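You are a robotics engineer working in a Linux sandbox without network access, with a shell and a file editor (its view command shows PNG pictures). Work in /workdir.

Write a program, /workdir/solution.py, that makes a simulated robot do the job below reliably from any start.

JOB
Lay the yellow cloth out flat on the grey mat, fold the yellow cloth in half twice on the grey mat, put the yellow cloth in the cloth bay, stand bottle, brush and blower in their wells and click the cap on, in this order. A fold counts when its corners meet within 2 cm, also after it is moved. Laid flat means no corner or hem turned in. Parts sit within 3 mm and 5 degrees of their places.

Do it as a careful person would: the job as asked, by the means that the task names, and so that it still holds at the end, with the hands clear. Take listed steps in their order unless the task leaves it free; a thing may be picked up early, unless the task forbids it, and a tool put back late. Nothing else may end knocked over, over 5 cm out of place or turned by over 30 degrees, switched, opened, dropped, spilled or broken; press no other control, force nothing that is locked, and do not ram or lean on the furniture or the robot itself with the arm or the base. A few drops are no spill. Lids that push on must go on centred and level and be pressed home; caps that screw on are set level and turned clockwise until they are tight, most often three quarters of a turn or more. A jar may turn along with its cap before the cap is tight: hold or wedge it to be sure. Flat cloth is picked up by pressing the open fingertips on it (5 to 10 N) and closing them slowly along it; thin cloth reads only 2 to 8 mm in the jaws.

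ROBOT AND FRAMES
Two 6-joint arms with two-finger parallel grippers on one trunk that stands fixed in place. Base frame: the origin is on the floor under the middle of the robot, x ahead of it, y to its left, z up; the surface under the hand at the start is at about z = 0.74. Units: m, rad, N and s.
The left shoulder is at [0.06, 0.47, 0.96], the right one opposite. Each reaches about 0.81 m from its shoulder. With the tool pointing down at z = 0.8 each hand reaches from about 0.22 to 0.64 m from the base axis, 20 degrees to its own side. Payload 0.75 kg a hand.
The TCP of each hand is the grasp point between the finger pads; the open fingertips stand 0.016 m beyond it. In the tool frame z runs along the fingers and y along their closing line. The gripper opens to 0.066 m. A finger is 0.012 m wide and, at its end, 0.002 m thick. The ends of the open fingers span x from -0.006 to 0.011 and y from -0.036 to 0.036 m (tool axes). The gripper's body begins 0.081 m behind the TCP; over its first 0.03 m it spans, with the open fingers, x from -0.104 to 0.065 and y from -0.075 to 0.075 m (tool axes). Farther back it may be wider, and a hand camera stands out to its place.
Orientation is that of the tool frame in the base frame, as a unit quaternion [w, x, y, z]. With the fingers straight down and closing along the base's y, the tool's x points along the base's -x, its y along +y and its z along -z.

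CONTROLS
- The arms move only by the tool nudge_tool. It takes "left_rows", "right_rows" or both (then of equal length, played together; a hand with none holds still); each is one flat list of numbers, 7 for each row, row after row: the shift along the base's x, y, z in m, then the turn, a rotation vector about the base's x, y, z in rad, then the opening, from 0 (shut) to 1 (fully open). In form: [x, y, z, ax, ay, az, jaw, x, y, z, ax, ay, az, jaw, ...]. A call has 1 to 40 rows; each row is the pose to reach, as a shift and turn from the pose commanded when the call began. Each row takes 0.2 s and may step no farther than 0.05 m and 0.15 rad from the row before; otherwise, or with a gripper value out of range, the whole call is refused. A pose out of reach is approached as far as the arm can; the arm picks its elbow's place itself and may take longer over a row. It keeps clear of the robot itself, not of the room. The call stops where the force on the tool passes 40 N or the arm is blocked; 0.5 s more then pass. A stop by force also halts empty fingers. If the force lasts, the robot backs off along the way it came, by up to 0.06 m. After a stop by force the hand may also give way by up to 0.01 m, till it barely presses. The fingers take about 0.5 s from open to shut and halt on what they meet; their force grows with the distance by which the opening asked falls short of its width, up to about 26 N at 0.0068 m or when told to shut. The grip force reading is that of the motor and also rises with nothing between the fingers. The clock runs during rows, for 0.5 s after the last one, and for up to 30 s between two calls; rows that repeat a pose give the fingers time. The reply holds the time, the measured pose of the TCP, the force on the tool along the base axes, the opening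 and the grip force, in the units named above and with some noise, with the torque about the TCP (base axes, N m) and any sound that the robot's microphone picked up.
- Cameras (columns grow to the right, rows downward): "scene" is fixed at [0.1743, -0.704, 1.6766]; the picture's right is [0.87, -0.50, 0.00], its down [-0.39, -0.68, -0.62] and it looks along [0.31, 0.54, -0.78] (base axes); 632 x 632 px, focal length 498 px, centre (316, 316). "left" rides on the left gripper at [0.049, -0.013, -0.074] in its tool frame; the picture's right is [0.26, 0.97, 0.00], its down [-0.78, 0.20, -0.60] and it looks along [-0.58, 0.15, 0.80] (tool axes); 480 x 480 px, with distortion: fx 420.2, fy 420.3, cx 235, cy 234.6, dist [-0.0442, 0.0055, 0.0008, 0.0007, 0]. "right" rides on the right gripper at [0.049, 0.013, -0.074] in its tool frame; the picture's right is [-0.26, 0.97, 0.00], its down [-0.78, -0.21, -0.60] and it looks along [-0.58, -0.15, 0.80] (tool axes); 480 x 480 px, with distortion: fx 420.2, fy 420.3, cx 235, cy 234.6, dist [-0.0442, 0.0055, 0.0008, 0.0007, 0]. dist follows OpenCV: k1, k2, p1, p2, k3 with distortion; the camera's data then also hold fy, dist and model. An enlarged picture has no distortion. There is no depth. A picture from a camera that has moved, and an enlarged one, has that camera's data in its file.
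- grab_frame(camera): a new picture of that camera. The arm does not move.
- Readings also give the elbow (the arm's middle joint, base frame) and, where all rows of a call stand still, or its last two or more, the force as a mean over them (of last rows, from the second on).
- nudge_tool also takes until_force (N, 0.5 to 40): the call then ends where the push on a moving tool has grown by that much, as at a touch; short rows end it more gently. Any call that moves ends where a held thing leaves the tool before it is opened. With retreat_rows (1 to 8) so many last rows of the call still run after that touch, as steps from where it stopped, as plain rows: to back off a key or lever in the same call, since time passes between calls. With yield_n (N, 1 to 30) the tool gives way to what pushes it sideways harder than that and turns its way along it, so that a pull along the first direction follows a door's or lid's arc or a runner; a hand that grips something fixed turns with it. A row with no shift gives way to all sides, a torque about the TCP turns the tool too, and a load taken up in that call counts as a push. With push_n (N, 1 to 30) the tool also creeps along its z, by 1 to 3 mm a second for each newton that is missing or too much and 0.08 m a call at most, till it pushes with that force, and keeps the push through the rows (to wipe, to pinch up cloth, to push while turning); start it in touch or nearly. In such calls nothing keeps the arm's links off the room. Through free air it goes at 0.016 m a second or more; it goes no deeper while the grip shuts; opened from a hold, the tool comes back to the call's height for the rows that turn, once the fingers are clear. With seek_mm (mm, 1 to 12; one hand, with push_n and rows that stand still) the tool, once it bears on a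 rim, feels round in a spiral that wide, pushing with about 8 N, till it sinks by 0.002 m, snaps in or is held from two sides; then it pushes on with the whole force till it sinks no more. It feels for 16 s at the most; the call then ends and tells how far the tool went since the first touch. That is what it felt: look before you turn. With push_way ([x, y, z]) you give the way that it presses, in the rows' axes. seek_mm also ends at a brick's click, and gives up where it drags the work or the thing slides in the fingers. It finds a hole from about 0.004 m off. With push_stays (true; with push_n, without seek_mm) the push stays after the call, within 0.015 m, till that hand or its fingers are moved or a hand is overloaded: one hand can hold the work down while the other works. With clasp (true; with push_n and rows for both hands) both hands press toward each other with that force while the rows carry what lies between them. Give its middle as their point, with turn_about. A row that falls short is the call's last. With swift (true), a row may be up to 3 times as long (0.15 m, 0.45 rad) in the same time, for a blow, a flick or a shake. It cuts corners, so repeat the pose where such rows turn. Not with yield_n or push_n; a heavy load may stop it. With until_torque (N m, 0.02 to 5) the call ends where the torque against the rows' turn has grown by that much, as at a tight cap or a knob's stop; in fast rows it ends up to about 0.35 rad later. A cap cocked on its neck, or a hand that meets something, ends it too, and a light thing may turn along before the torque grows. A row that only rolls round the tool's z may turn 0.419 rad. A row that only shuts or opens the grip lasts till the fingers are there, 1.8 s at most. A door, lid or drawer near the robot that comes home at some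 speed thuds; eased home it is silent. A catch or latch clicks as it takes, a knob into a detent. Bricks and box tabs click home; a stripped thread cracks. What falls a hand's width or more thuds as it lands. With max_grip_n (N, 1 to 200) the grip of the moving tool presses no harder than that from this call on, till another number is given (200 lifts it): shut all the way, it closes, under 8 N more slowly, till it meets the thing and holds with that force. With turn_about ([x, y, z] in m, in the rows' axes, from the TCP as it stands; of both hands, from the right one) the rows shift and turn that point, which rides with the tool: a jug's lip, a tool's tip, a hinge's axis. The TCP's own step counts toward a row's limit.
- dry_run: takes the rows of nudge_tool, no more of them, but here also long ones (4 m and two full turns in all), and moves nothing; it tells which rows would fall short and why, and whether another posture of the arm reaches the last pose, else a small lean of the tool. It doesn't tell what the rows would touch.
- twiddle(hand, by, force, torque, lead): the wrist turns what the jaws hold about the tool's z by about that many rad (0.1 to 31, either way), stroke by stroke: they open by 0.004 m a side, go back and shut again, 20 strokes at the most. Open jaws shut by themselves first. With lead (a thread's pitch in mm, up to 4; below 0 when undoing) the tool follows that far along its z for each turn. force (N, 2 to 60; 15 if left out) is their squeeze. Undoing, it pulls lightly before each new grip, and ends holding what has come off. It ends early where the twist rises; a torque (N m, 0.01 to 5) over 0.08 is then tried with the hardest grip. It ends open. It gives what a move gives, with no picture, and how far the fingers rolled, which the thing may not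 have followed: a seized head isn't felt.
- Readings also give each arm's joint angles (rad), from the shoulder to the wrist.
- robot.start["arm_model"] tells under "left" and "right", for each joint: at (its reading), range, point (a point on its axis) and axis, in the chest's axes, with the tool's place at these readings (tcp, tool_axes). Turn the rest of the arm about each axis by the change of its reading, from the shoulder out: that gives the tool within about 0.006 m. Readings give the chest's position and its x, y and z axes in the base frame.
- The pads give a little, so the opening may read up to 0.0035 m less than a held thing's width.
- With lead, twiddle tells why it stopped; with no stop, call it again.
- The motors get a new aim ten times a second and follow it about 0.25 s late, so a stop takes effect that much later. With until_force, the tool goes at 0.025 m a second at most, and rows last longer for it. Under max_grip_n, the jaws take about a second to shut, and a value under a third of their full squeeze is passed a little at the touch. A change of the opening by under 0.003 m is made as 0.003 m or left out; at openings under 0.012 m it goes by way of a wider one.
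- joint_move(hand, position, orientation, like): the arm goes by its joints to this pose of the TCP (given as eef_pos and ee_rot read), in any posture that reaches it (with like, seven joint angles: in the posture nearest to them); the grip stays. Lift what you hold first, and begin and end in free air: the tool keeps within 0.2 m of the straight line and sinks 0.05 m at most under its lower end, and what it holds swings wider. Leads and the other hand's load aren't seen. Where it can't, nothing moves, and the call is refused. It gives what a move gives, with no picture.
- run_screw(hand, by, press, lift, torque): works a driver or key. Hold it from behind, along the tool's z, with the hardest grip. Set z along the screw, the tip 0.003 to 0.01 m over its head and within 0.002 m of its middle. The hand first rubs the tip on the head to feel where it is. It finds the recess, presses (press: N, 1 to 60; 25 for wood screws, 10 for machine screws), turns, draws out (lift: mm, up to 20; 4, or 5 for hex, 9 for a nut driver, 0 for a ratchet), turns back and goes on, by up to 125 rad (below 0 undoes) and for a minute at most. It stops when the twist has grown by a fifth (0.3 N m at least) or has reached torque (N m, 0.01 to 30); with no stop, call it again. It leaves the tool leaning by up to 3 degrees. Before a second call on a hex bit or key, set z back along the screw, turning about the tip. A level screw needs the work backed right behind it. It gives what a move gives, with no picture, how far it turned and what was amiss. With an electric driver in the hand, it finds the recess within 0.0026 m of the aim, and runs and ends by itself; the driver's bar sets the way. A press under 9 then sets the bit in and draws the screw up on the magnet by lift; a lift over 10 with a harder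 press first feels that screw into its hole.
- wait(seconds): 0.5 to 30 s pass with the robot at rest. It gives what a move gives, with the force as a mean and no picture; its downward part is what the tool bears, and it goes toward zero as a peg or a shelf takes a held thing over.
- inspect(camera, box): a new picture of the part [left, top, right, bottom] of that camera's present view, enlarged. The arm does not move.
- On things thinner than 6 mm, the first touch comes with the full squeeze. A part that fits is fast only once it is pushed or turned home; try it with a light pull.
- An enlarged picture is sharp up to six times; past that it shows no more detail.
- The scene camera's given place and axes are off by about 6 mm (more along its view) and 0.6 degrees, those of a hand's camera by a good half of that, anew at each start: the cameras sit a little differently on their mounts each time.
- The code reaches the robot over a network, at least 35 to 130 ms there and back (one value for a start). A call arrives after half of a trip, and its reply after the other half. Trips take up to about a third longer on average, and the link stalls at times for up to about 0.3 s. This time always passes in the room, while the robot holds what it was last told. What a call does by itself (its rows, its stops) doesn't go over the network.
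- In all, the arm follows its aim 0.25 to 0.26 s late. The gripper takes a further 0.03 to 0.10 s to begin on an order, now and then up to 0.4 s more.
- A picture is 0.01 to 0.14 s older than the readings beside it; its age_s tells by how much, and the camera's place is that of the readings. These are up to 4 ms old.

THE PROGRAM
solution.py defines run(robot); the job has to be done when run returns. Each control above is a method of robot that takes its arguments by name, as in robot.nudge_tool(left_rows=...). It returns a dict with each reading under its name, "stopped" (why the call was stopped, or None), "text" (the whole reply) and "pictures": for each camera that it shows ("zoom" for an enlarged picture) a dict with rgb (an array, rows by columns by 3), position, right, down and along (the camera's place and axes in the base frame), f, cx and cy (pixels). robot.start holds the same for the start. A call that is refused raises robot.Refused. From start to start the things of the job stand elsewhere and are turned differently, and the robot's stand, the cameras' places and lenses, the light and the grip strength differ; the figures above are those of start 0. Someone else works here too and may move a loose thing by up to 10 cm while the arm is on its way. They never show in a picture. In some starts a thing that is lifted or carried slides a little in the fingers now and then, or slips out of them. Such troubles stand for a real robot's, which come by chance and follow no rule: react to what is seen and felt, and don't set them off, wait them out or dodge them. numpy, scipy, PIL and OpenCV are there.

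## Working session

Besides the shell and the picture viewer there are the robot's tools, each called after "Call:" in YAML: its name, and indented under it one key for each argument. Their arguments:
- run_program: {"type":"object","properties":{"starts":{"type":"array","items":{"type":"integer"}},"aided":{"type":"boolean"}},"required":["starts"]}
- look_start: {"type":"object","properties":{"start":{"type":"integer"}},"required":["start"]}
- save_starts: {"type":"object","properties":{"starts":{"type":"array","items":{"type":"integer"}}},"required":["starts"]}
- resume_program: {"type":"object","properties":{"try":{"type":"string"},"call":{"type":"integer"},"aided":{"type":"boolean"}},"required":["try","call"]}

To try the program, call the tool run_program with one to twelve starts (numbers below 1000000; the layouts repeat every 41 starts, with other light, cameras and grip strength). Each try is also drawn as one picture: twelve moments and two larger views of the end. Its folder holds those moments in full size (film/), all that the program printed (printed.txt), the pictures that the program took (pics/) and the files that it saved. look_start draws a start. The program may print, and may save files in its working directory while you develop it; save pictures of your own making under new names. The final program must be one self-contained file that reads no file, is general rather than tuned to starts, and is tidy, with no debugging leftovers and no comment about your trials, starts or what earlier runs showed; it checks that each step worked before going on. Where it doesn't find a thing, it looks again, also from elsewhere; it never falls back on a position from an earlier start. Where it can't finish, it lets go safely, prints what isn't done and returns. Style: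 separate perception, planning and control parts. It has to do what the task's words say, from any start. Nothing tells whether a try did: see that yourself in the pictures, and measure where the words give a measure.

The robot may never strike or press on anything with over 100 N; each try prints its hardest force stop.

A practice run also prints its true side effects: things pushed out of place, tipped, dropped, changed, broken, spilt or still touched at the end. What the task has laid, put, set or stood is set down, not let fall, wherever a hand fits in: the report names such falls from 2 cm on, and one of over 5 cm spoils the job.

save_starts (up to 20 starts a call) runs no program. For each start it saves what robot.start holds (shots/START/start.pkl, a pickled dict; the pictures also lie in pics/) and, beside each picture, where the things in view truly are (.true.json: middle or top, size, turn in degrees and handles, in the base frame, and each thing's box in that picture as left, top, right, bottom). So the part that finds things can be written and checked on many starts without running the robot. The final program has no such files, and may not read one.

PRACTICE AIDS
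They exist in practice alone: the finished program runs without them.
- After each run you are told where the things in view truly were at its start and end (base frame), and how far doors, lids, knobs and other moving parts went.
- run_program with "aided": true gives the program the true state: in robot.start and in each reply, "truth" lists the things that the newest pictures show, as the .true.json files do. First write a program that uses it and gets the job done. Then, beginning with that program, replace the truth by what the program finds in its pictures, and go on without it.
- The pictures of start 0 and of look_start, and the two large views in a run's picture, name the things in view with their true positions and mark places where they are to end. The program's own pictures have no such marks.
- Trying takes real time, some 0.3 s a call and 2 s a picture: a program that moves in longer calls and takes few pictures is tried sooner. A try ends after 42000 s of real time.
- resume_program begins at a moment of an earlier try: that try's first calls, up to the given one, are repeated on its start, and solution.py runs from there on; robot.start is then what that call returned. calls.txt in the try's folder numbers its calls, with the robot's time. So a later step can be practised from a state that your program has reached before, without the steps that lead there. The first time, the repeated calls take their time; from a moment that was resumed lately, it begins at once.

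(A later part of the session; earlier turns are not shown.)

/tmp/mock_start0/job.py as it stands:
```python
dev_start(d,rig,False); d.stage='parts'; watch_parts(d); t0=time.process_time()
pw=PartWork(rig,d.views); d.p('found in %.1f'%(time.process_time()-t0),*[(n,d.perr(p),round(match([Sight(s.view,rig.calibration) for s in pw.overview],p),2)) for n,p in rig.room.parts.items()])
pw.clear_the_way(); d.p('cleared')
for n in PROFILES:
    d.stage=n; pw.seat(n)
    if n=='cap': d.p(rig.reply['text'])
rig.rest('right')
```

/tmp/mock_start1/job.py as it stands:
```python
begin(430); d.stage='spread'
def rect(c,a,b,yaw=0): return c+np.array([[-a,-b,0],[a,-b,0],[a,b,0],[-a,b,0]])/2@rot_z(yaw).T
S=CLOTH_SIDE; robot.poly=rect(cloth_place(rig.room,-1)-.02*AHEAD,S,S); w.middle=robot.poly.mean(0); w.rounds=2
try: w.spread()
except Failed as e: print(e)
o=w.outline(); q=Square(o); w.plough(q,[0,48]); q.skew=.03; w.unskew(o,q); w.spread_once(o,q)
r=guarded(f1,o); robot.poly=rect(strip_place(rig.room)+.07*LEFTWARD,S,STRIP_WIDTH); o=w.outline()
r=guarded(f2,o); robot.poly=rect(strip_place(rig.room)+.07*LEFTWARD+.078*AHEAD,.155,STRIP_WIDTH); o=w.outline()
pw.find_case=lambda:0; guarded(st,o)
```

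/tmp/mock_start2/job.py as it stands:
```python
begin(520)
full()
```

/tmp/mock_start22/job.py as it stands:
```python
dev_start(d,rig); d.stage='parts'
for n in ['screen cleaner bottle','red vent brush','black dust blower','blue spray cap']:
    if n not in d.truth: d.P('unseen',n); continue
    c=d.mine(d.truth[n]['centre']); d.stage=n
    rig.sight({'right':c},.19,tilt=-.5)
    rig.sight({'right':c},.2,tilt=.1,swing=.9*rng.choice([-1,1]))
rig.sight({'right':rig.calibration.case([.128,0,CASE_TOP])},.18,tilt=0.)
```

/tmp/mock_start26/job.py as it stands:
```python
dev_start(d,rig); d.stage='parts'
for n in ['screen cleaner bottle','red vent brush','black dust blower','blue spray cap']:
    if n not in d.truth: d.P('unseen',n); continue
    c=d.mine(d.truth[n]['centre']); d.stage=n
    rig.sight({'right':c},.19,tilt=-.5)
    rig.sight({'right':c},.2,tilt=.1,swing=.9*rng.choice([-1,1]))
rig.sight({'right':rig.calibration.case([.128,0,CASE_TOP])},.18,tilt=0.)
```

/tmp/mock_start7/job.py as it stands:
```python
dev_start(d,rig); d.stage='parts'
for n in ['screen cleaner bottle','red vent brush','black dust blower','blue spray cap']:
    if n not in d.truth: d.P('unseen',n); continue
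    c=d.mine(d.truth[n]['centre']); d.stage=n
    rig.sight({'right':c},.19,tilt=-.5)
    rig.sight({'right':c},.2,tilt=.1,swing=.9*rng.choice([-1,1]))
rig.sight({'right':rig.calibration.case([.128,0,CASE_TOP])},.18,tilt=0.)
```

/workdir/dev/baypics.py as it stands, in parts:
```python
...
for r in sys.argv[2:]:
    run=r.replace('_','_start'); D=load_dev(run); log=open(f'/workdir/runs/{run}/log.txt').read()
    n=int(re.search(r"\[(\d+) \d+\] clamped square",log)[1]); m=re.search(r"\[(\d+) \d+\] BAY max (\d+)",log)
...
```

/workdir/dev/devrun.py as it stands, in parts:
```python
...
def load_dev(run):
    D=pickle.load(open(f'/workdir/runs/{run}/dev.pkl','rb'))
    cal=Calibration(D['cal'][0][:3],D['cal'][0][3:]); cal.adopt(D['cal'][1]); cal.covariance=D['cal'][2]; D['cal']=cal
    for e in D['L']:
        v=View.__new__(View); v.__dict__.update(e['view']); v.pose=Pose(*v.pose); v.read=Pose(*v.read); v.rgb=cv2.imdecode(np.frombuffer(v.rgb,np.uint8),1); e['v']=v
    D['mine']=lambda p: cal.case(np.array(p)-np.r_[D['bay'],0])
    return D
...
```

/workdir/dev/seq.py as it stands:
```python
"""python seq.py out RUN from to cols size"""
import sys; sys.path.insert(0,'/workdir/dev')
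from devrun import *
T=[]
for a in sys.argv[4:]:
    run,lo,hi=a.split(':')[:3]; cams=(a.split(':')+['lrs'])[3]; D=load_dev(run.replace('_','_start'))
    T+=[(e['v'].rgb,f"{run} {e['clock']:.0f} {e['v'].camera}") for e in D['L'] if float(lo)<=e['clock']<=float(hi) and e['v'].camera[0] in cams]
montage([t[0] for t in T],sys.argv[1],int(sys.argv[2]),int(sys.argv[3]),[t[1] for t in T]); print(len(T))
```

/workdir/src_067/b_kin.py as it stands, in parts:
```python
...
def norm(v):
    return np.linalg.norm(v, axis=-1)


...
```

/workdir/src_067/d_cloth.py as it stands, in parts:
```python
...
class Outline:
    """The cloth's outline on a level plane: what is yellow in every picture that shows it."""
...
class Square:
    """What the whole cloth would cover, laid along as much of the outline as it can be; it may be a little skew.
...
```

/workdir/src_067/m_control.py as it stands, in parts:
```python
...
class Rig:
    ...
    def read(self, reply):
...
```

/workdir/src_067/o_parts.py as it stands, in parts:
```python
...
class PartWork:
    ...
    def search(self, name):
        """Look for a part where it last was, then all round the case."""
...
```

```bash
cd /workdir; sed -n 294,310p src_048/n_cloth.py | cut -c1-170; grep -A18 "def plan_plough" src_048/l_plan_cloth.py | cut -c1-170;  grep -A22 "def plan_sweep" src_049/l_plan_cloth.py | cut -c1-170; grep -h -B3 -A5 "ACT sweep" runs/049_*/log.txt runs/05[0-2]_*/log.txt | grep -v "stroke\|true corners" | cut -c1-170 | head -60
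```

```text
                self.approach(holds, {hand: 0.0 for hand in holds})
                self.touch(holds, {hand: 0.0 for hand in holds}, 5.0)
                self.slide_jaws({hand: -out for hand, out in outs.items()}, 1.0, 12, lean=-self.plough_lean, push_n=6.0, push_way=[0, 0, -1])
                rig.shift({hand: [0.035 * UP, 0.02 * UP] for hand in holds}, 0.08)

    def on_mat(self, points):
        return np.abs(self.calibration.mat.inv()(points)[:, :2]).max() < MAT_HALF

    def spread(self):
        """Lay the cloth and tidy it, again and again, until it is flat on the mat. Gives its outline."""
        steps, way, trailing = [], 1, 0
        for _ in range(self.rounds):
            outline = self.outline()
            square = Square(outline, way * AHEAD) if outline.area > 0.62 * CLOTH_SIDE ** 2 else None
            square = square if square is not None and square.support > 0.3 else None
            try:
                if square is None or len(steps) >= 9 or square.support < 0.42 or square.lack.max() > (0.06 if steps else 0.11):
def plan_plough(room, hand, square, place, joints=None):
    """A hold from which one fingertip can sweep out to a place on the rim while the other holds the cloth; or None."""
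    out = square.outward(place)
    start = square.rim[place] - np.clip(2 * square.lack[place] + 0.024, 0.056, 0.09) * out
    home = bearing(start - SHOULDER[hand])
    facing = home + wrap(bearing(out) + np.pi / 2 - home, np.pi)
    for tilt in sorted(np.arange(-0.5, 0.9, 0.1), key=abs):
        first = Hold(start, facing, tilt * heading(facing))
        last = first.at(start + JAW_SPAN / 2 * out)
        if all(room.admits(hand, pose, opening, 0.005, joints) is not None
               for hold, opening in ((last, JAW_SPAN), (first, 0.0)) for pose in (hold.pose, hover_over(hold))):
            return first
    return None


class Clamp:
    """A hand that comes from the side, for a grip on the cloth's two faces.

    The fingers lean by `lean` to the bearing `azimuth`; with `roll` at a quarter turn, one is over the other."""
def plan_sweep(room, square, corner):
    """A stroke along the near or far hem out to a corner, and one on the spot at the hem's other end."""
    point, other, lack = square.corners[corner], square.corners[3 - corner], square.lack[16 * corner]
    along, inward = unit(other - point), unit(square.corners[corner ^ 1] - point)
    hand, helper = HANDS[::1 if corner > 1 else -1]
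    sweep = plan_stroke(room, hand, point + min(2 * lack + 0.025, 0.11) * along + np.clip(lack, 0.016, 0.035) * inward,
                        point + 0.005 * along + 0.013 * inward)
    for inset, lean in product(np.arange(0.035, 0.08, 0.01), np.arange(0, 0.7, 0.15)) if sweep else ():
        place = other - 0.035 * along + inset * inward
        still = plan_stroke(room, helper, place, place + 1e-4 * along, -lean * along)
        if still and room.arms_apart({side: room.calibration.arm[side].joints(hover_over(hold))
                                      for side, hold in ((hand, sweep[0]), (helper, still[0]))}) > ARM_GAP:
            return {hand: sweep, helper: still}
    raise Failed("the corner is out of reach")


class Clamp:
    """A hand that comes from the side, for a grip on the cloth's two faces.

    The fingers lean by `lean` to the bearing `azimuth`; with `roll` at a quarter turn, one is over the other."""

    def __init__(self, tip, azimuth, lean, roll):
        self.tip, self.azimuth, self.lean, self.roll = tip, azimuth, lean, roll
[128 238]    square support 0.81 skew -0.8 corners [11, 2, 0, 16] faults {0: 11, 48: 16}
[138 253] ACT sweep 3 ([[563, -242, 750], [250, -212, 740], [267, 90, 750], [579, 71, 749]], 0.97)
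[143 259] outline area 0.97 open 0.97 sides [314, 313, 313, 302] skew -1.4 z [0, 10, 9, 10] at [415, -73]
[143 259]    square support 0.87 skew -1.0 corners [17, 2, 1, 4] faults {0: 17}
[153 274] ACT sweep 0 ([[557, -253, 750], [243, -236, 739], [260, 68, 748], [573, 59, 749]], 0.98)
[159 279] outline area 0.96 open 0.98 sides [314, 312, 313, 304] skew 0.7 z [-1, 10, 9, 8] at [408, -90]
[159 279]    square support 0.72 skew -0.8 corners [21, 1, 3, 15] faults {0: 21, 48: 15}
[162 285] pinch {'l': ([575, 48, 740], (0.03), (0.7), 0.7), 'r': ([545, -241, 740], (-0.88), (0.0), 0.7)}
[168 295] pinched {'l': (3, 15, [580, 47, 744], 0.0), 'r': (0, 20, [547, -241, 741], 0.0007)} ([[548, -245, 760], [250, -239, 740], [259, 67, 748], [569, 57, 742]], 0.95)
--
[112 219]    square support 0.59 skew 0.8 corners [71, 1, 8, 14] faults {0: 71, 48: 14}
[121 234] ACT sweep 3 ([[524, -271, 745], [269, -140, 742], [269, 96, 746], [578, 40, 741]], 0.91)
[126 239] outline area 0.88 open 0.91 sides [287, 315, 314, 236] skew -11.6 z [2, 5, 1, 6] at [410, -68]
[126 239]    square support 0.65 skew 0.2 corners [69, 2, 8, 2] faults {0: 69}
[135 254] ACT draw [46, -6]
--
[160 299]    square support 0.67 skew -1.0 corners [34, 28, 4, 51] faults {0: 34, 16: 28, 48: 51}
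[170 315] ACT sweep 1 ([[315, -270, 744], [529, -260, 741], [577, 4, 742], [335, 26, 746]], 0.82)
[175 321] outline area 0.82 open 0.82 sides [214, 268, 244, 296] skew 4.3 z [4, 1, 2, 6] at [439, -125]
[175 321]    square support 0.47 skew -0.8 corners [43, 22, 30, 59] faults {0: 43, 16: 22, 32: 30, 48: 59}
[175 321] sweep raised Failed('the corner is out of reach')
[175 321] sweep: the corner is out of reach
--
[219 405]    square support 0.64 skew 2.0 corners [77, 8, 14, 51] faults {0: 77, 32: 14, 48: 51}
[229 420] ACT sweep 2 ([[553, -184, 741], [328, -197, 742], [295, 82, 743], [506, 117, 749]], 0.8)
[234 426] outline area 0.81 open 0.8 sides [225, 308, 217, 281] skew -0.7 z [2, 1, 7, 3] at [421, -45]
[234 426]    square support 0.65 skew 2.2 corners [77, 11, 9, 57] faults {0: 77, 16: 11, 48: 57}
[244 440] ACT sweep 1 ([[552, -222, 741], [326, -206, 742], [308, 75, 743], [528, 83, 747]], 0.79)
[247 444] outline area 0.80 open 0.79 sides [226, 306, 220, 282] skew -4.0 z [2, 1, 7, 3] at [428, -67]
[247 444] timeup 0.79 sides [226, 306, 220, 282] skew -4.0 z [2, 1, 7, 3] at [428, -67]
--
[85 183]    square support 0.62 skew 1.2 corners [91, 4, 5, 17] faults {0: 91, 48: 17}
[94 198] ACT sweep 3 ([[521, -323, 744], [309, -198, 748], [285, 34, 741], [571, -11, 744]], 0.83)
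[99 204] outline area 0.83 open 0.83 sides [246, 316, 290, 233] skew -13.6 z [8, 4, 4, 1] at [421, -124]
[99 204]    square support 0.64 skew 0.7 corners [89, 5, 5, 26] faults {0: 89, 48: 26}
[103 211] pinch {'l': ([295, 17, 740], (-0.92), (0.0), 0.7), 'r': ([558, -21, 740], (0.62), (0.5), 0.7)}
[109 230] pinched {'l': (2, 13, [299, 11, 743], 0.0034), 'r': (3, 4, [562, -18, 744], 0.0022)} ([[520, -323, 744], [309, -198, 747], [292, 21, 741], [565, -19, 741]], 0.7
--
[121 253]    square support 0.45 skew -3.0 corners [29, 7, 21, 80] faults {0: 29, 32: 21, 48: 80}
[131 270] ACT sweep 2 ([[571, -135, 741], [489, 154, 750], [305, 97, 754], [316, -193, 758]], 0.84)
[134 274] outline area 0.84 open 0.84 sides [262, 300, 193, 290] skew 4.5 z [18, 1, 10, 14] at [420, -19]
[134 274]    square support 0.58 skew -0.2 corners [28, 9, 9, 76] faults {0: 28, 48: 76}
[138 282] pinch {'l': ([479, 144, 740], (-1.76), (0.0), 0.7), 'r': ([554, -125, 740], (-0.57), (0.4), 0.7)}
[144 305] pinched {'l': (1, 16, [482, 141, 744], 0.0032), 'r': (0, 21, [558, -121, 745], 0.0022)} ([[576, -133, 745], [488, 154, 750], [278, 105, 755], [335, -192, 758]],
--
[87 174]    square support 0.70 skew -3.3 corners [23, 7, 3, 5] faults {0: 23, 20: 32}
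[97 190] ACT sweep 0 ([[634, -230, 781], [382, -266, 741], [311, 5, 741], [573, 54, 773]], 0.88)
[102 195] outline area 0.90 open 0.88 sides [255, 289, 266, 280] skew -3.6 z [1, 41, 33, 1] at [475, -109]
[102 195]    square support 0.70 skew 0.7 corners [40, 3, 4, 32] faults {0: 40, 48: 32}
[112 211] ACT sweep 3 ([[630, -228, 781], [383, -267, 741], [307, 14, 741], [572, 55, 773]], 0.89)
[117 218] outline area 0.91 open 0.89 sides [250, 289, 268, 291] skew -3.9 z [1, 41, 33, 1] at [473, -106]
[117 218]    square support 0.62 skew 0.8 corners [42, 7, 1, 28] faults {0: 42, 48: 28}
[120 222] pinch {'l': ([323, 3, 740], (-0.6), (0.0), 0.7), 'r': ([394, -268, 740], (1.4), (0.0), 0.7)}
[126 235] pinched {'l': (2, 24, [325, -1, 742], 0.0027), 'r': (1, 8, [395, -265, 742], 0.0031)} ([[636, -224, 782], [403, -265, 740], [312, 12, 758], [561, 58, 773]], 0.8
--
[177 326]    square support 0.72 skew 0.2 corners [8, 13, 1, 30] faults {16: 13, 48: 30}
[186 341] ACT sweep 3 ([[239, -198, 741], [531, -201, 758], [568, 92, 743], [258, 110, 746]], 0.97)
[191 348] outline area 0.94 open 0.97 sides [292, 295, 311, 309] skew 3.2 z [1, 18, 3, 6] at [399, -49]
[191 348]    square support 0.72 skew 0.3 corners [30, 13, 3, 8] faults {0: 30, 16: 13}
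[200 362] ACT sweep 0 ([[233, -245, 728], [523, -216, 758], [539, 77, 743], [235, 59, 722]], 0.94)
```

```bash
cd /workdir/dev; python seq.py /tmp/a.png 7 260 067_155:258:262 067_155:383:385; python tops.py /tmp/b.png 6 320 067_155:160:520
```

```text
27
12
```

View /tmp/a.png

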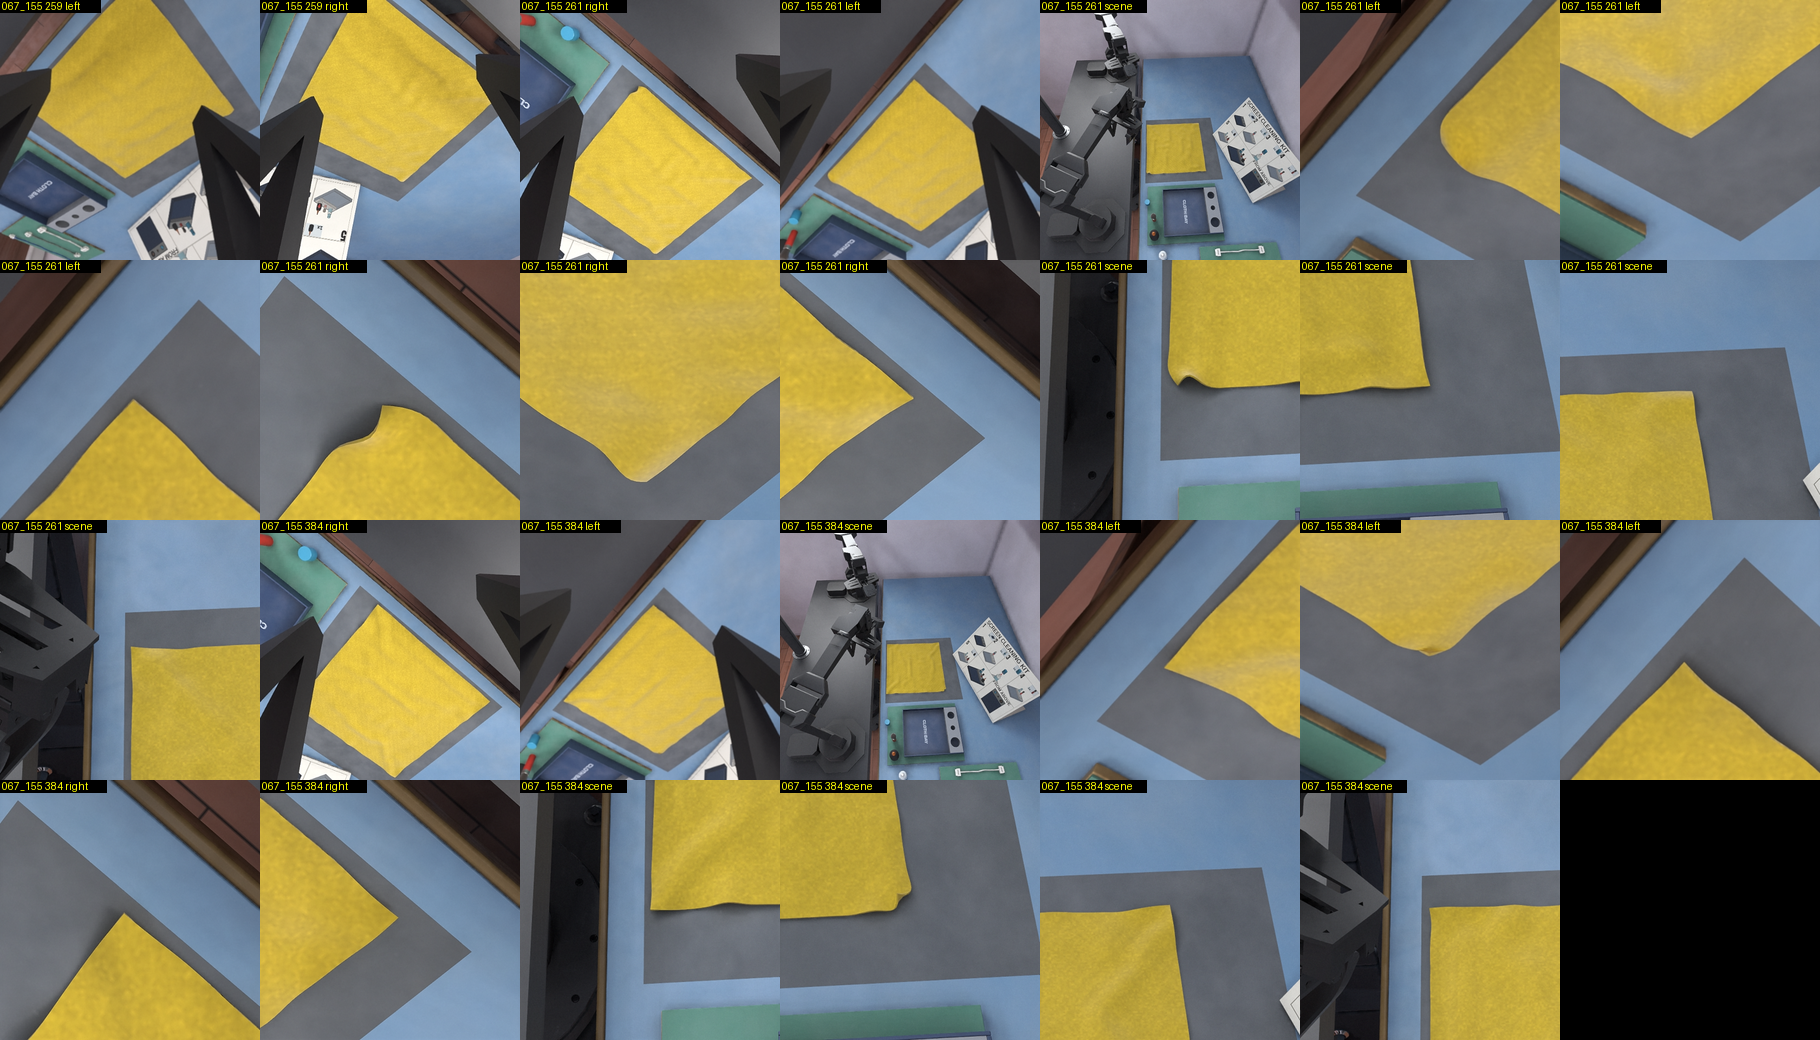

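View /tmp/b.png

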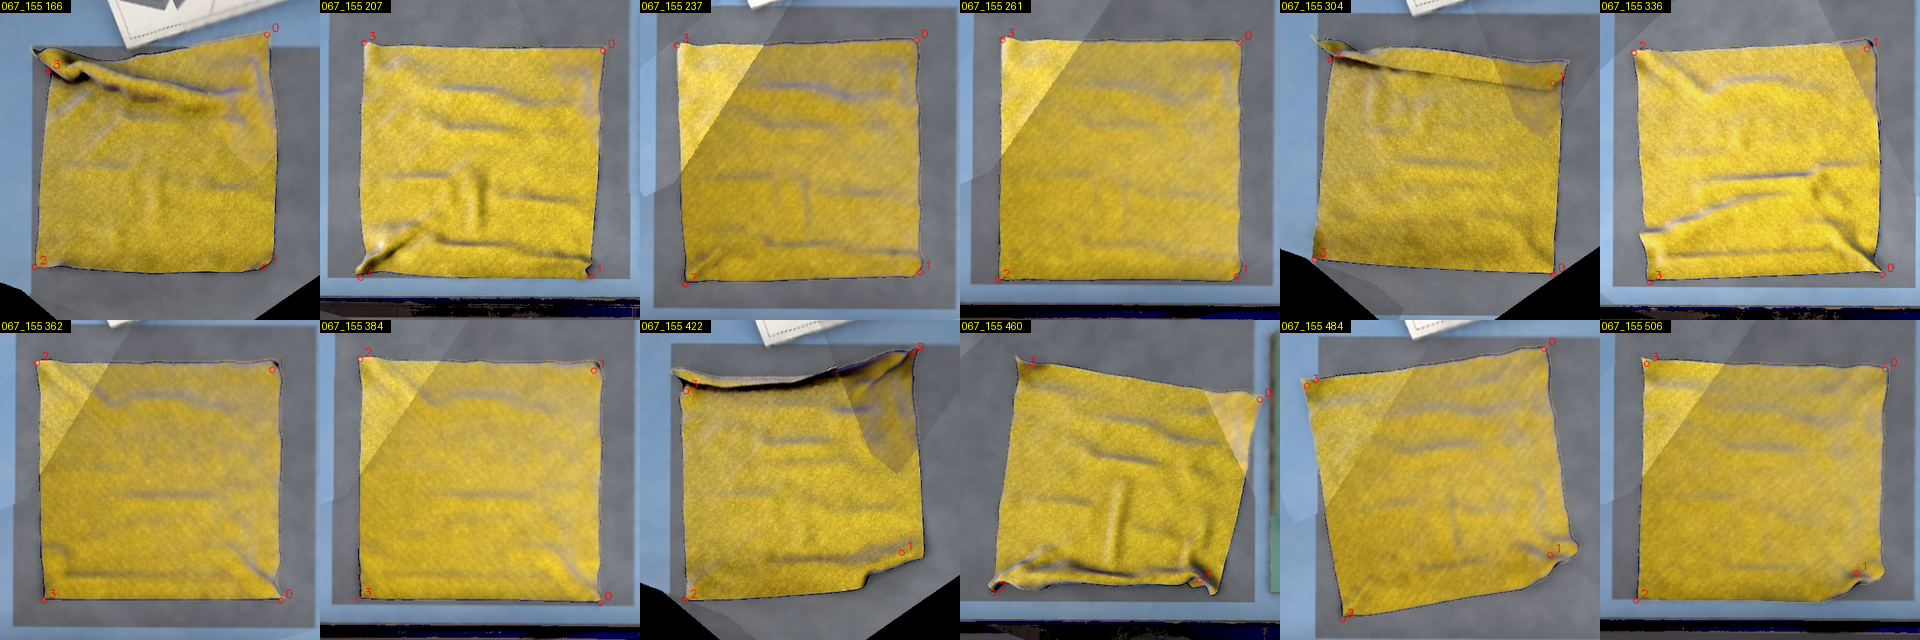

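```bash
cd /workdir; grep -h "plough" runs/048_start0/job.py runs/047_start1/job.py | head -5; python - <<'E'
import glob,re
for f in sorted(glob.glob('/workdir/runs/04[78]_*/log.txt')):
    L=open(f).read().split('\n')
    for i,l in enumerate(L):
        if 'ACT plough' in l:
            b=[x for x in L[:i] if 'square support' in x][-1]; bo=[x for x in L[:i] if 'outline area' in x][-1]
            a=[x for x in L[i:] if 'square support' in x][:1]; ao=[x for x in L[i:] if 'outline area' in x][:1]
            g=lambda x,k:(re.search(k+r' (\[.*?\])',x) or [0,''])[1].replace(' ','')
            print(f.split('/')[-2].replace('start',''),l[:50],g(b,'corners'),'z',g(bo,' z'),'->',a and g(a[0],'corners'),ao and g(ao[0],' z'))
E
```

```text
w.fullness=1.25; w.plough_lean=.02; w.lead=-.0055; w.high=[.008,.014][k%2]; w.beyond=-.004; w.wider=-.003
w.fullness=[1.0,1.25,1.6][k%3]; w.plough_lean=[0,.04][k//3%2]; w.lead=[-.003,0.][k%2]
d.P('cfg',w.fullness,w.plough_lean)
047_21 [114 222] ACT plough [0] lean 0 [16,2,23,5] z [7,4,1,5] -> [15,1,24,4] [7,5,1,6]
047_21 [141 262] ACT plough [0] lean 0 [16,1,23,4] z [7,4,1,5] -> [16,2,23,4] [7,4,1,6]
047_21 [167 302] ACT plough [0] lean 0 [15,1,27,5] z [7,4,1,5] -> [15,1,25,21] [7,4,1,5]
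047_21 [192 342] ACT plough [0] lean 0 [16,2,22,5] z [7,4,1,5] -> [15,2,25,6] [7,4,1,6]
047_21 [253 442] ACT plough [0, 48] lean 0 [13,2,21,11] z [15,4,1,13] -> [] [15,4,1,6]
047_23 [137 239] ACT plough [16] lean 0 [5,27,6,4] z [1,1,8,2] -> [2,24,3,4] [1,1,8,2]
047_23 [164 278] ACT plough [16] lean 0 [3,24,4,4] z [1,2,8,2] -> [4,21,3,3] [1,1,8,2]
047_23 [191 316] ACT plough [16] lean 0 [4,20,3,4] z [1,1,8,2] -> [4,20,3,4] [1,1,8,2]
047_23 [217 354] ACT plough [16] lean 0 [5,20,3,3] z [1,1,8,2] -> [11,23,3,15] [1,1,8,2]
047_23 [264 430] ACT plough [48] lean 0 [8,20,3,14] z [5,1,8,5] -> [] [4,1,8,5]
047_25 [131 239] ACT plough [48] lean 0 [7,5,7,20] z [7,16,1,8] -> [6,8,7,18] [7,16,1,7]
047_25 [159 282] ACT plough [48] lean 0 [3,4,8,20] z [6,16,1,8] -> [5,7,7,19] [8,16,1,7]
047_25 [185 323] ACT plough [48] lean 0 [3,5,7,22] z [6,16,1,8] -> [4,7,7,18] [7,16,1,7]
047_25 [212 364] ACT plough [48] lean 0 [4,5,8,21] z [6,16,1,8] -> [4,8,7,19] [7,16,1,7]
047_33 [101 190] ACT plough [48] lean 0.04 [5,4,1,16] z [3,5,5,6] -> [3,5,2,15] [4,5,5,6]
047_33 [129 232] ACT plough [48] lean 0.04 [3,3,1,15] z [3,5,6,7] -> [4,3,2,14] [5,5,6,5]
047_33 [156 274] ACT plough [48] lean 0.04 [3,4,1,15] z [3,5,6,7] -> [3,3,3,14] [4,5,6,6]
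047_33 [183 315] ACT plough [48] lean 0.04 [3,3,2,14] z [3,5,5,7] -> [4,3,3,14] [4,5,5,6]
047_39 [118 225] ACT plough [48] lean 0.04 [7,1,5,13] z [4,8,1,1] -> [5,1,5,11] [4,8,1,1]
047_39 [146 267] ACT plough [48] lean 0.04 [4,1,5,10] z [3,8,1,1] -> [3,1,5,10] [4,8,1,1]
047_6 [118 237] ACT plough [48] lean 0 [7,16,2,17] z [1,1,4,5] -> [5,15,2,16] [1,1,4,3]
047_6 [145 280] ACT plough [48] lean 0 [7,15,1,17] z [1,1,3,6] -> [5,16,4,17] [1,1,3,4]
047_6 [171 321] ACT plough [48] lean 0 [5,17,4,17] z [1,1,2,6] -> [5,16,4,16] [1,1,2,4]
047_6 [198 364] ACT plough [48] lean 0 [6,16,2,18] z [1,1,2,6] -> [4,16,4,16] [1,1,2,4]
047_9 [106 194] ACT plough [0, 48] lean 0.04 [11,22,5,14] z [2,1,1,1] -> [6,3,6,10] [4,10,1,1]
047_9 [135 243] ACT plough [48] lean 0.04 [7,1,5,10] z [4,11,1,1] -> [5,3,5,8] [4,11,1,1]
048_0 [154 296] ACT plough [0, 48] lean 0.02 [34,1,1,34] z [11,6,2,33] -> [35,1,2,33] [12,6,2,34]
048_0 [169 325] ACT plough [0, 48] lean 0.02 [35,1,2,33] z [12,6,2,34] -> [33,2,1,32] [11,6,2,31]
048_11 [140 261] ACT plough [0, 48] lean 0.02 [35,9,1,27] z [24,1,5,31] -> [40,10,2,28] [23,1,5,25]
048_11 [154 286] ACT plough [0, 48] lean 0.02 [40,10,2,28] z [23,1,5,25] -> [44,7,7,16] [-53,1,5,9]
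048_11 [203 376] ACT plough [0, 48] lean 0.02 [46,6,8,11] z [24,1,1,2] -> [45,1,4,18] [25,1,1,4]
048_11 [217 401] ACT plough [0, 48] lean 0.02 [45,1,4,18] z [25,1,1,4] -> [] [-20,1,1,4]
048_13 [134 243] ACT plough [32] lean 0.02 [2,10,44,3] z [3,8,1,3] -> [5,11,29,5] [3,8,4,3]
048_13 [145 261] ACT plough [16] lean 0.02 [5,11,29,5] z [3,8,4,3] -> [2,1,10,4] [3,7,4,3]
048_16 [181 323] ACT plough [0, 48] lean 0.02 [12,7,6,15] z [11,1,1,7] -> [6,7,6,16] [9,1,1,1]
048_16 [194 344] ACT plough [48] lean 0.02 [6,7,6,16] z [9,1,1,1] -> [24,7,6,23] [9,1,1,1]
048_16 [207 365] ACT plough [0] lean 0.02 [24,7,6,23] z [9,1,1,1] -> [54,6,6,53] [-33,1,1,-31]
048_2 [111 203] ACT plough [0, 48] lean 0.02 [35,2,6,19] z [13,1,2,2] -> [5,32,3,4] [5,1,2,1]
048_2 [175 306] ACT plough [0] lean 0.02 [11,5,4,4] z [17,3,2,3] -> [7,3,6,3] [14,3,1,2]
048_7 [201 390] ACT plough [0, 16, 48] lean 0.02 [42,36,6,54] z [3,2,2,24] -> [46,36,7,50] [3,2,2,23]
048_7 [221 424] ACT plough [0, 16, 48] lean 0.02 [46,36,7,50] z [3,2,2,23] -> [] [3,4,2,15]
```

```bash
cd /workdir/dev; cat > t_ears2.py <<'E'
from devrun import *
for run in sorted(glob.glob('/workdir/runs/053_*')+glob.glob('/workdir/runs/062_*')+glob.glob('/workdir/runs/067_*')):
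    run=run.split('/')[-1]
    try: D=pickle.load(open(f'/workdir/runs/{run}/dev.pkl','rb'))
    except Exception: continue
    acts=[(int(l[1:].split()[0]),l.split()[3][:2]) for l in open(f'/workdir/runs/{run}/log.txt') if '] ACT' in l]
    out=[]
    for ev in D['events']:
        if ev['kind']!='outline' or ev['stage']!='spread' or ev['area']<.62*CLOTH_SIDE**2: continue
        o=Outline.__new__(Outline); o.points,o.known,o.centre=ev['points'],ev['known'],ev['centre']; q=Square(o)
        if q.support<.42: out.append('?'); continue
        a=[x for n,x in acts if n<=ev['n']]; s=''
        for k,c in enumerate(q.corners):
            i=norm(ev['C']-c).argmin(); T=norm((ev['C'][i]-c)[:2])*1000; z=(ev['C'][i][2]-TABLE)*1000
            if T>13: s+=' %s%d:%d/%d'%(['nr','fr','fl','nl'][k],i,T,z)
        out.append((a[-1] if a else '')+s)
    print(run.replace('start',''),' | '.join(out))
E
python t_ears2.py | sed 's/sp/L/g; s/dr/D/g; s/un/U/g' | cut -c1-420
```

```text
053_48 ? | L fl3:30/27 nl2:26/1 | D fl3:36/19 | D fl3:35/19 | D fl3:35/19 | D fl3:34/19 | L nl3:42/1 | L nr0:37/1 nl3:103/19 | D nl3:85/7 | L fr0:46/32 fl3:102/4 | L fl3:31/21 | D fl3:13/18 | U
053_56 ? | L fr1:133/2 fl2:114/24 nl3:22/4 | L nr0:17/6 nl3:49/1 | D nl3:13/3 | D fr1:14/15 | D | D | L fr0:94/17 fl3:99/17 | L nr1:25/1 fl3:18/9 nl2:14/6 | D fl3:16/10 | U fl3:15/7 | D fl3:13/7 | D fl3:14/7 | D fl3:13/7 | D fl3:14/7
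053_57 L fr0:51/12 fl3:69/6 | L fl3:14/7 | D | U | D
053_58 L nr1:36/1 fr0:86/36 fl3:127/3 | ? | L nr1:77/1 nl2:57/17 | D nr1:38/1 | D nr1:35/1 | L nr3:60/4 fl1:31/19 nl2:50/13 | L nr3:15/17 fl1:39/18 | L nr3:15/17 fl1:39/18 | D fl1:35/18 | D fl1:32/18 | D fl1:37/18 | L nr0:27/3 fr3:19/21 fl2:21/20 nl1:41/1 | L nl1:39/11 | D
053_59 L fr0:16/9 | L | D | U
053_63 L nr1:34/1 fr0:60/20 fl3:40/4 nl2:38/1 | L nr1:33/9 nl2:35/7 | D
053_65 L | L | D | U
053_68 L fr0:47/36 fl3:162/14 | L fl3:64/1 | D fl3:64/1 | D fl3:62/1 | D fl3:65/1 | L fr1:45/30 fl2:77/6 | L | D | U
053_69 ? | L nr1:36/15 fl3:67/1 nl2:96/3 | D nr1:36/18 fl3:65/1 nl2:102/3 | L fr1:89/1 fl2:66/1 nl3:48/4 | L fr1:54/1 nl3:55/14 | D fr1:40/1 nl3:54/11 | D fr1:35/1 nl3:54/13 | L nr1:35/16 fr0:81/4 fl3:123/28 | L nr1:20/17 fr0:37/10 fl3:84/1 | D nr1:33/17 fl3:60/1 | D nr1:30/18 fl3:60/1 | D nr1:31/18 fl3:60/1 | L fr1:39/1 nl3:52/10 | L nr0:33/1 fr1:17/1 nl3:56/10 | D fr1:19/5 nl3:49/8
053_72 L nr1:13/1 fr0:72/36 fl3:107/16 | L nr1:13/1 fr0:71/36 fl3:108/16 | L nl2:13/15 | D | D | D | U
053_73 L nr1:15/1 fl3:75/11 | L fl3:25/15 nl2:15/19 | D | U
053_75 ? | L nr1:15/1 fr0:21/1 | D nr1:18/1 | D nr1:13/1 | L nr0:69/15 nl3:62/3 | L nl3:15/11 | D | D | L fr0:98/24 fl3:85/21 | L fl3:21/1 | D | U
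062_102 L fr3:15/17 fl2:70/13 | L nr0:15/2 fr3:15/19 | D
062_111 L | L | D | U
062_119 L fl3:102/2 | L fl3:103/2 | L | D
062_121 L nr1:30/1 fr0:67/23 fl3:24/30 | L nr1:41/1 | D | D | U
062_82 L nr1:102/6 fr0:67/46 | L nr1:108/3 fr0:70/15 fl3:29/10 | L nr1:35/1 fl3:78/3 nl0:75/1 | D nr1:15/1 fl3:72/3 nl0:56/1 | D fl3:63/3 nl0:54/1 | ? | ? | ? | ?
062_83 L fr0:31/35 fl3:111/9 | L | D | U | L nr2:41/31 nl1:100/6 | L nl1:19/13 | D nl1:13/13 | D nl1:13/13
062_84 L fr0:95/30 fl3:121/8 | L fl3:36/13 | D fl3:13/4 | D | D | U | U
062_85 L nr1:32/1 fr0:61/41 fl3:95/6 | L nr1:24/1 nl2:15/16 | D nr1:18/1 | U nr1:17/1
062_88 L fl3:104/5 | L fl3:105/5 | L fl3:13/1 | D | U
062_91 L fr0:80/24 fl3:83/18 | L | D | D | D
062_92 L fr0:25/6 fl3:123/12 | L fr0:16/2 fl3:44/21 | D fl3:41/14 | D fl3:40/14 | L nr0:23/24 fl2:30/1 nl3:74/22 | L nl3:41/1 | D nl3:45/1 | D nl3:38/1 | D nl3:38/1 | D nl3:42/1 | D nl3:39/1 | L fr0:103/8 fl3:91/2 | L fr0:20/8 fl3:36/19 | D fl3:32/16 | D fl3:28/17
067_125 L | L | D
067_127 L fr0:55/25 fl3:117/28 | L nl2:16/17 | D | U
067_135 ? | L fl3:20/6 nl2:20/16 | D | D | D | U
067_137 L | L nl2:17/1 | D
067_142 L fl3:98/42 | L fl3:100/42 | L | D
067_144 L nr1:96/10 fr0:103/6 | L nr1:92/2 fr0:97/4 fl3:15/18 | D nr1:84/2 fr0:106/4 fl3:15/4 | ? | ? | ? | ? | L fr3:13/16 nl1:33/1
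067_147 L fl3:14/24 | L fl3:42/6 nl2:13/7 | D fl3:19/6 | D | D | U
067_148 L fl3:93/13 | L fl3:95/13 | L nl2:14/10 | D | U | U | D | D
067_155 L nr1:15/1 fr0:24/6 fl3:55/35 | L nr1:13/5 | D | D | L fr1:64/4 fl2:49/36 | L fr1:22/11 fl2:14/3 | D fr1:15/11 | D fr1:14/11 | L nr1:56/9 fl3:38/28 | L nr1:76/18 fl3:15/19 | D nr1:51/6 | D nr1:48/4
067_157 ? | L nr1:23/1 fl3:57/1 | D nr1:13/1 fl3:52/1 | D fl3:53/1 | L nr1:15/9 fr2:41/12 fl3:100/12 | ? | L fr1:14/1 nl3:57/1 | D nl3:54/1
067_160 L | L | D | U
067_162 L nr1:63/1 fr0:74/25 fl3:40/6 nl2:36/1 | L nr1:61/1 | D nr1:37/2 | D nr1:35/3 | L nr3:71/3 fl1:37/16 nl2:93/24 | L nr3:14/24 fl1:47/18 | D nr3:13/26 fl1:36/16 | D nr3:14/26 fl1:33/16 | L fr3:89/23 fl2:63/9 nl1:38/1 | L fl2:32/6 nl1:78/1
```

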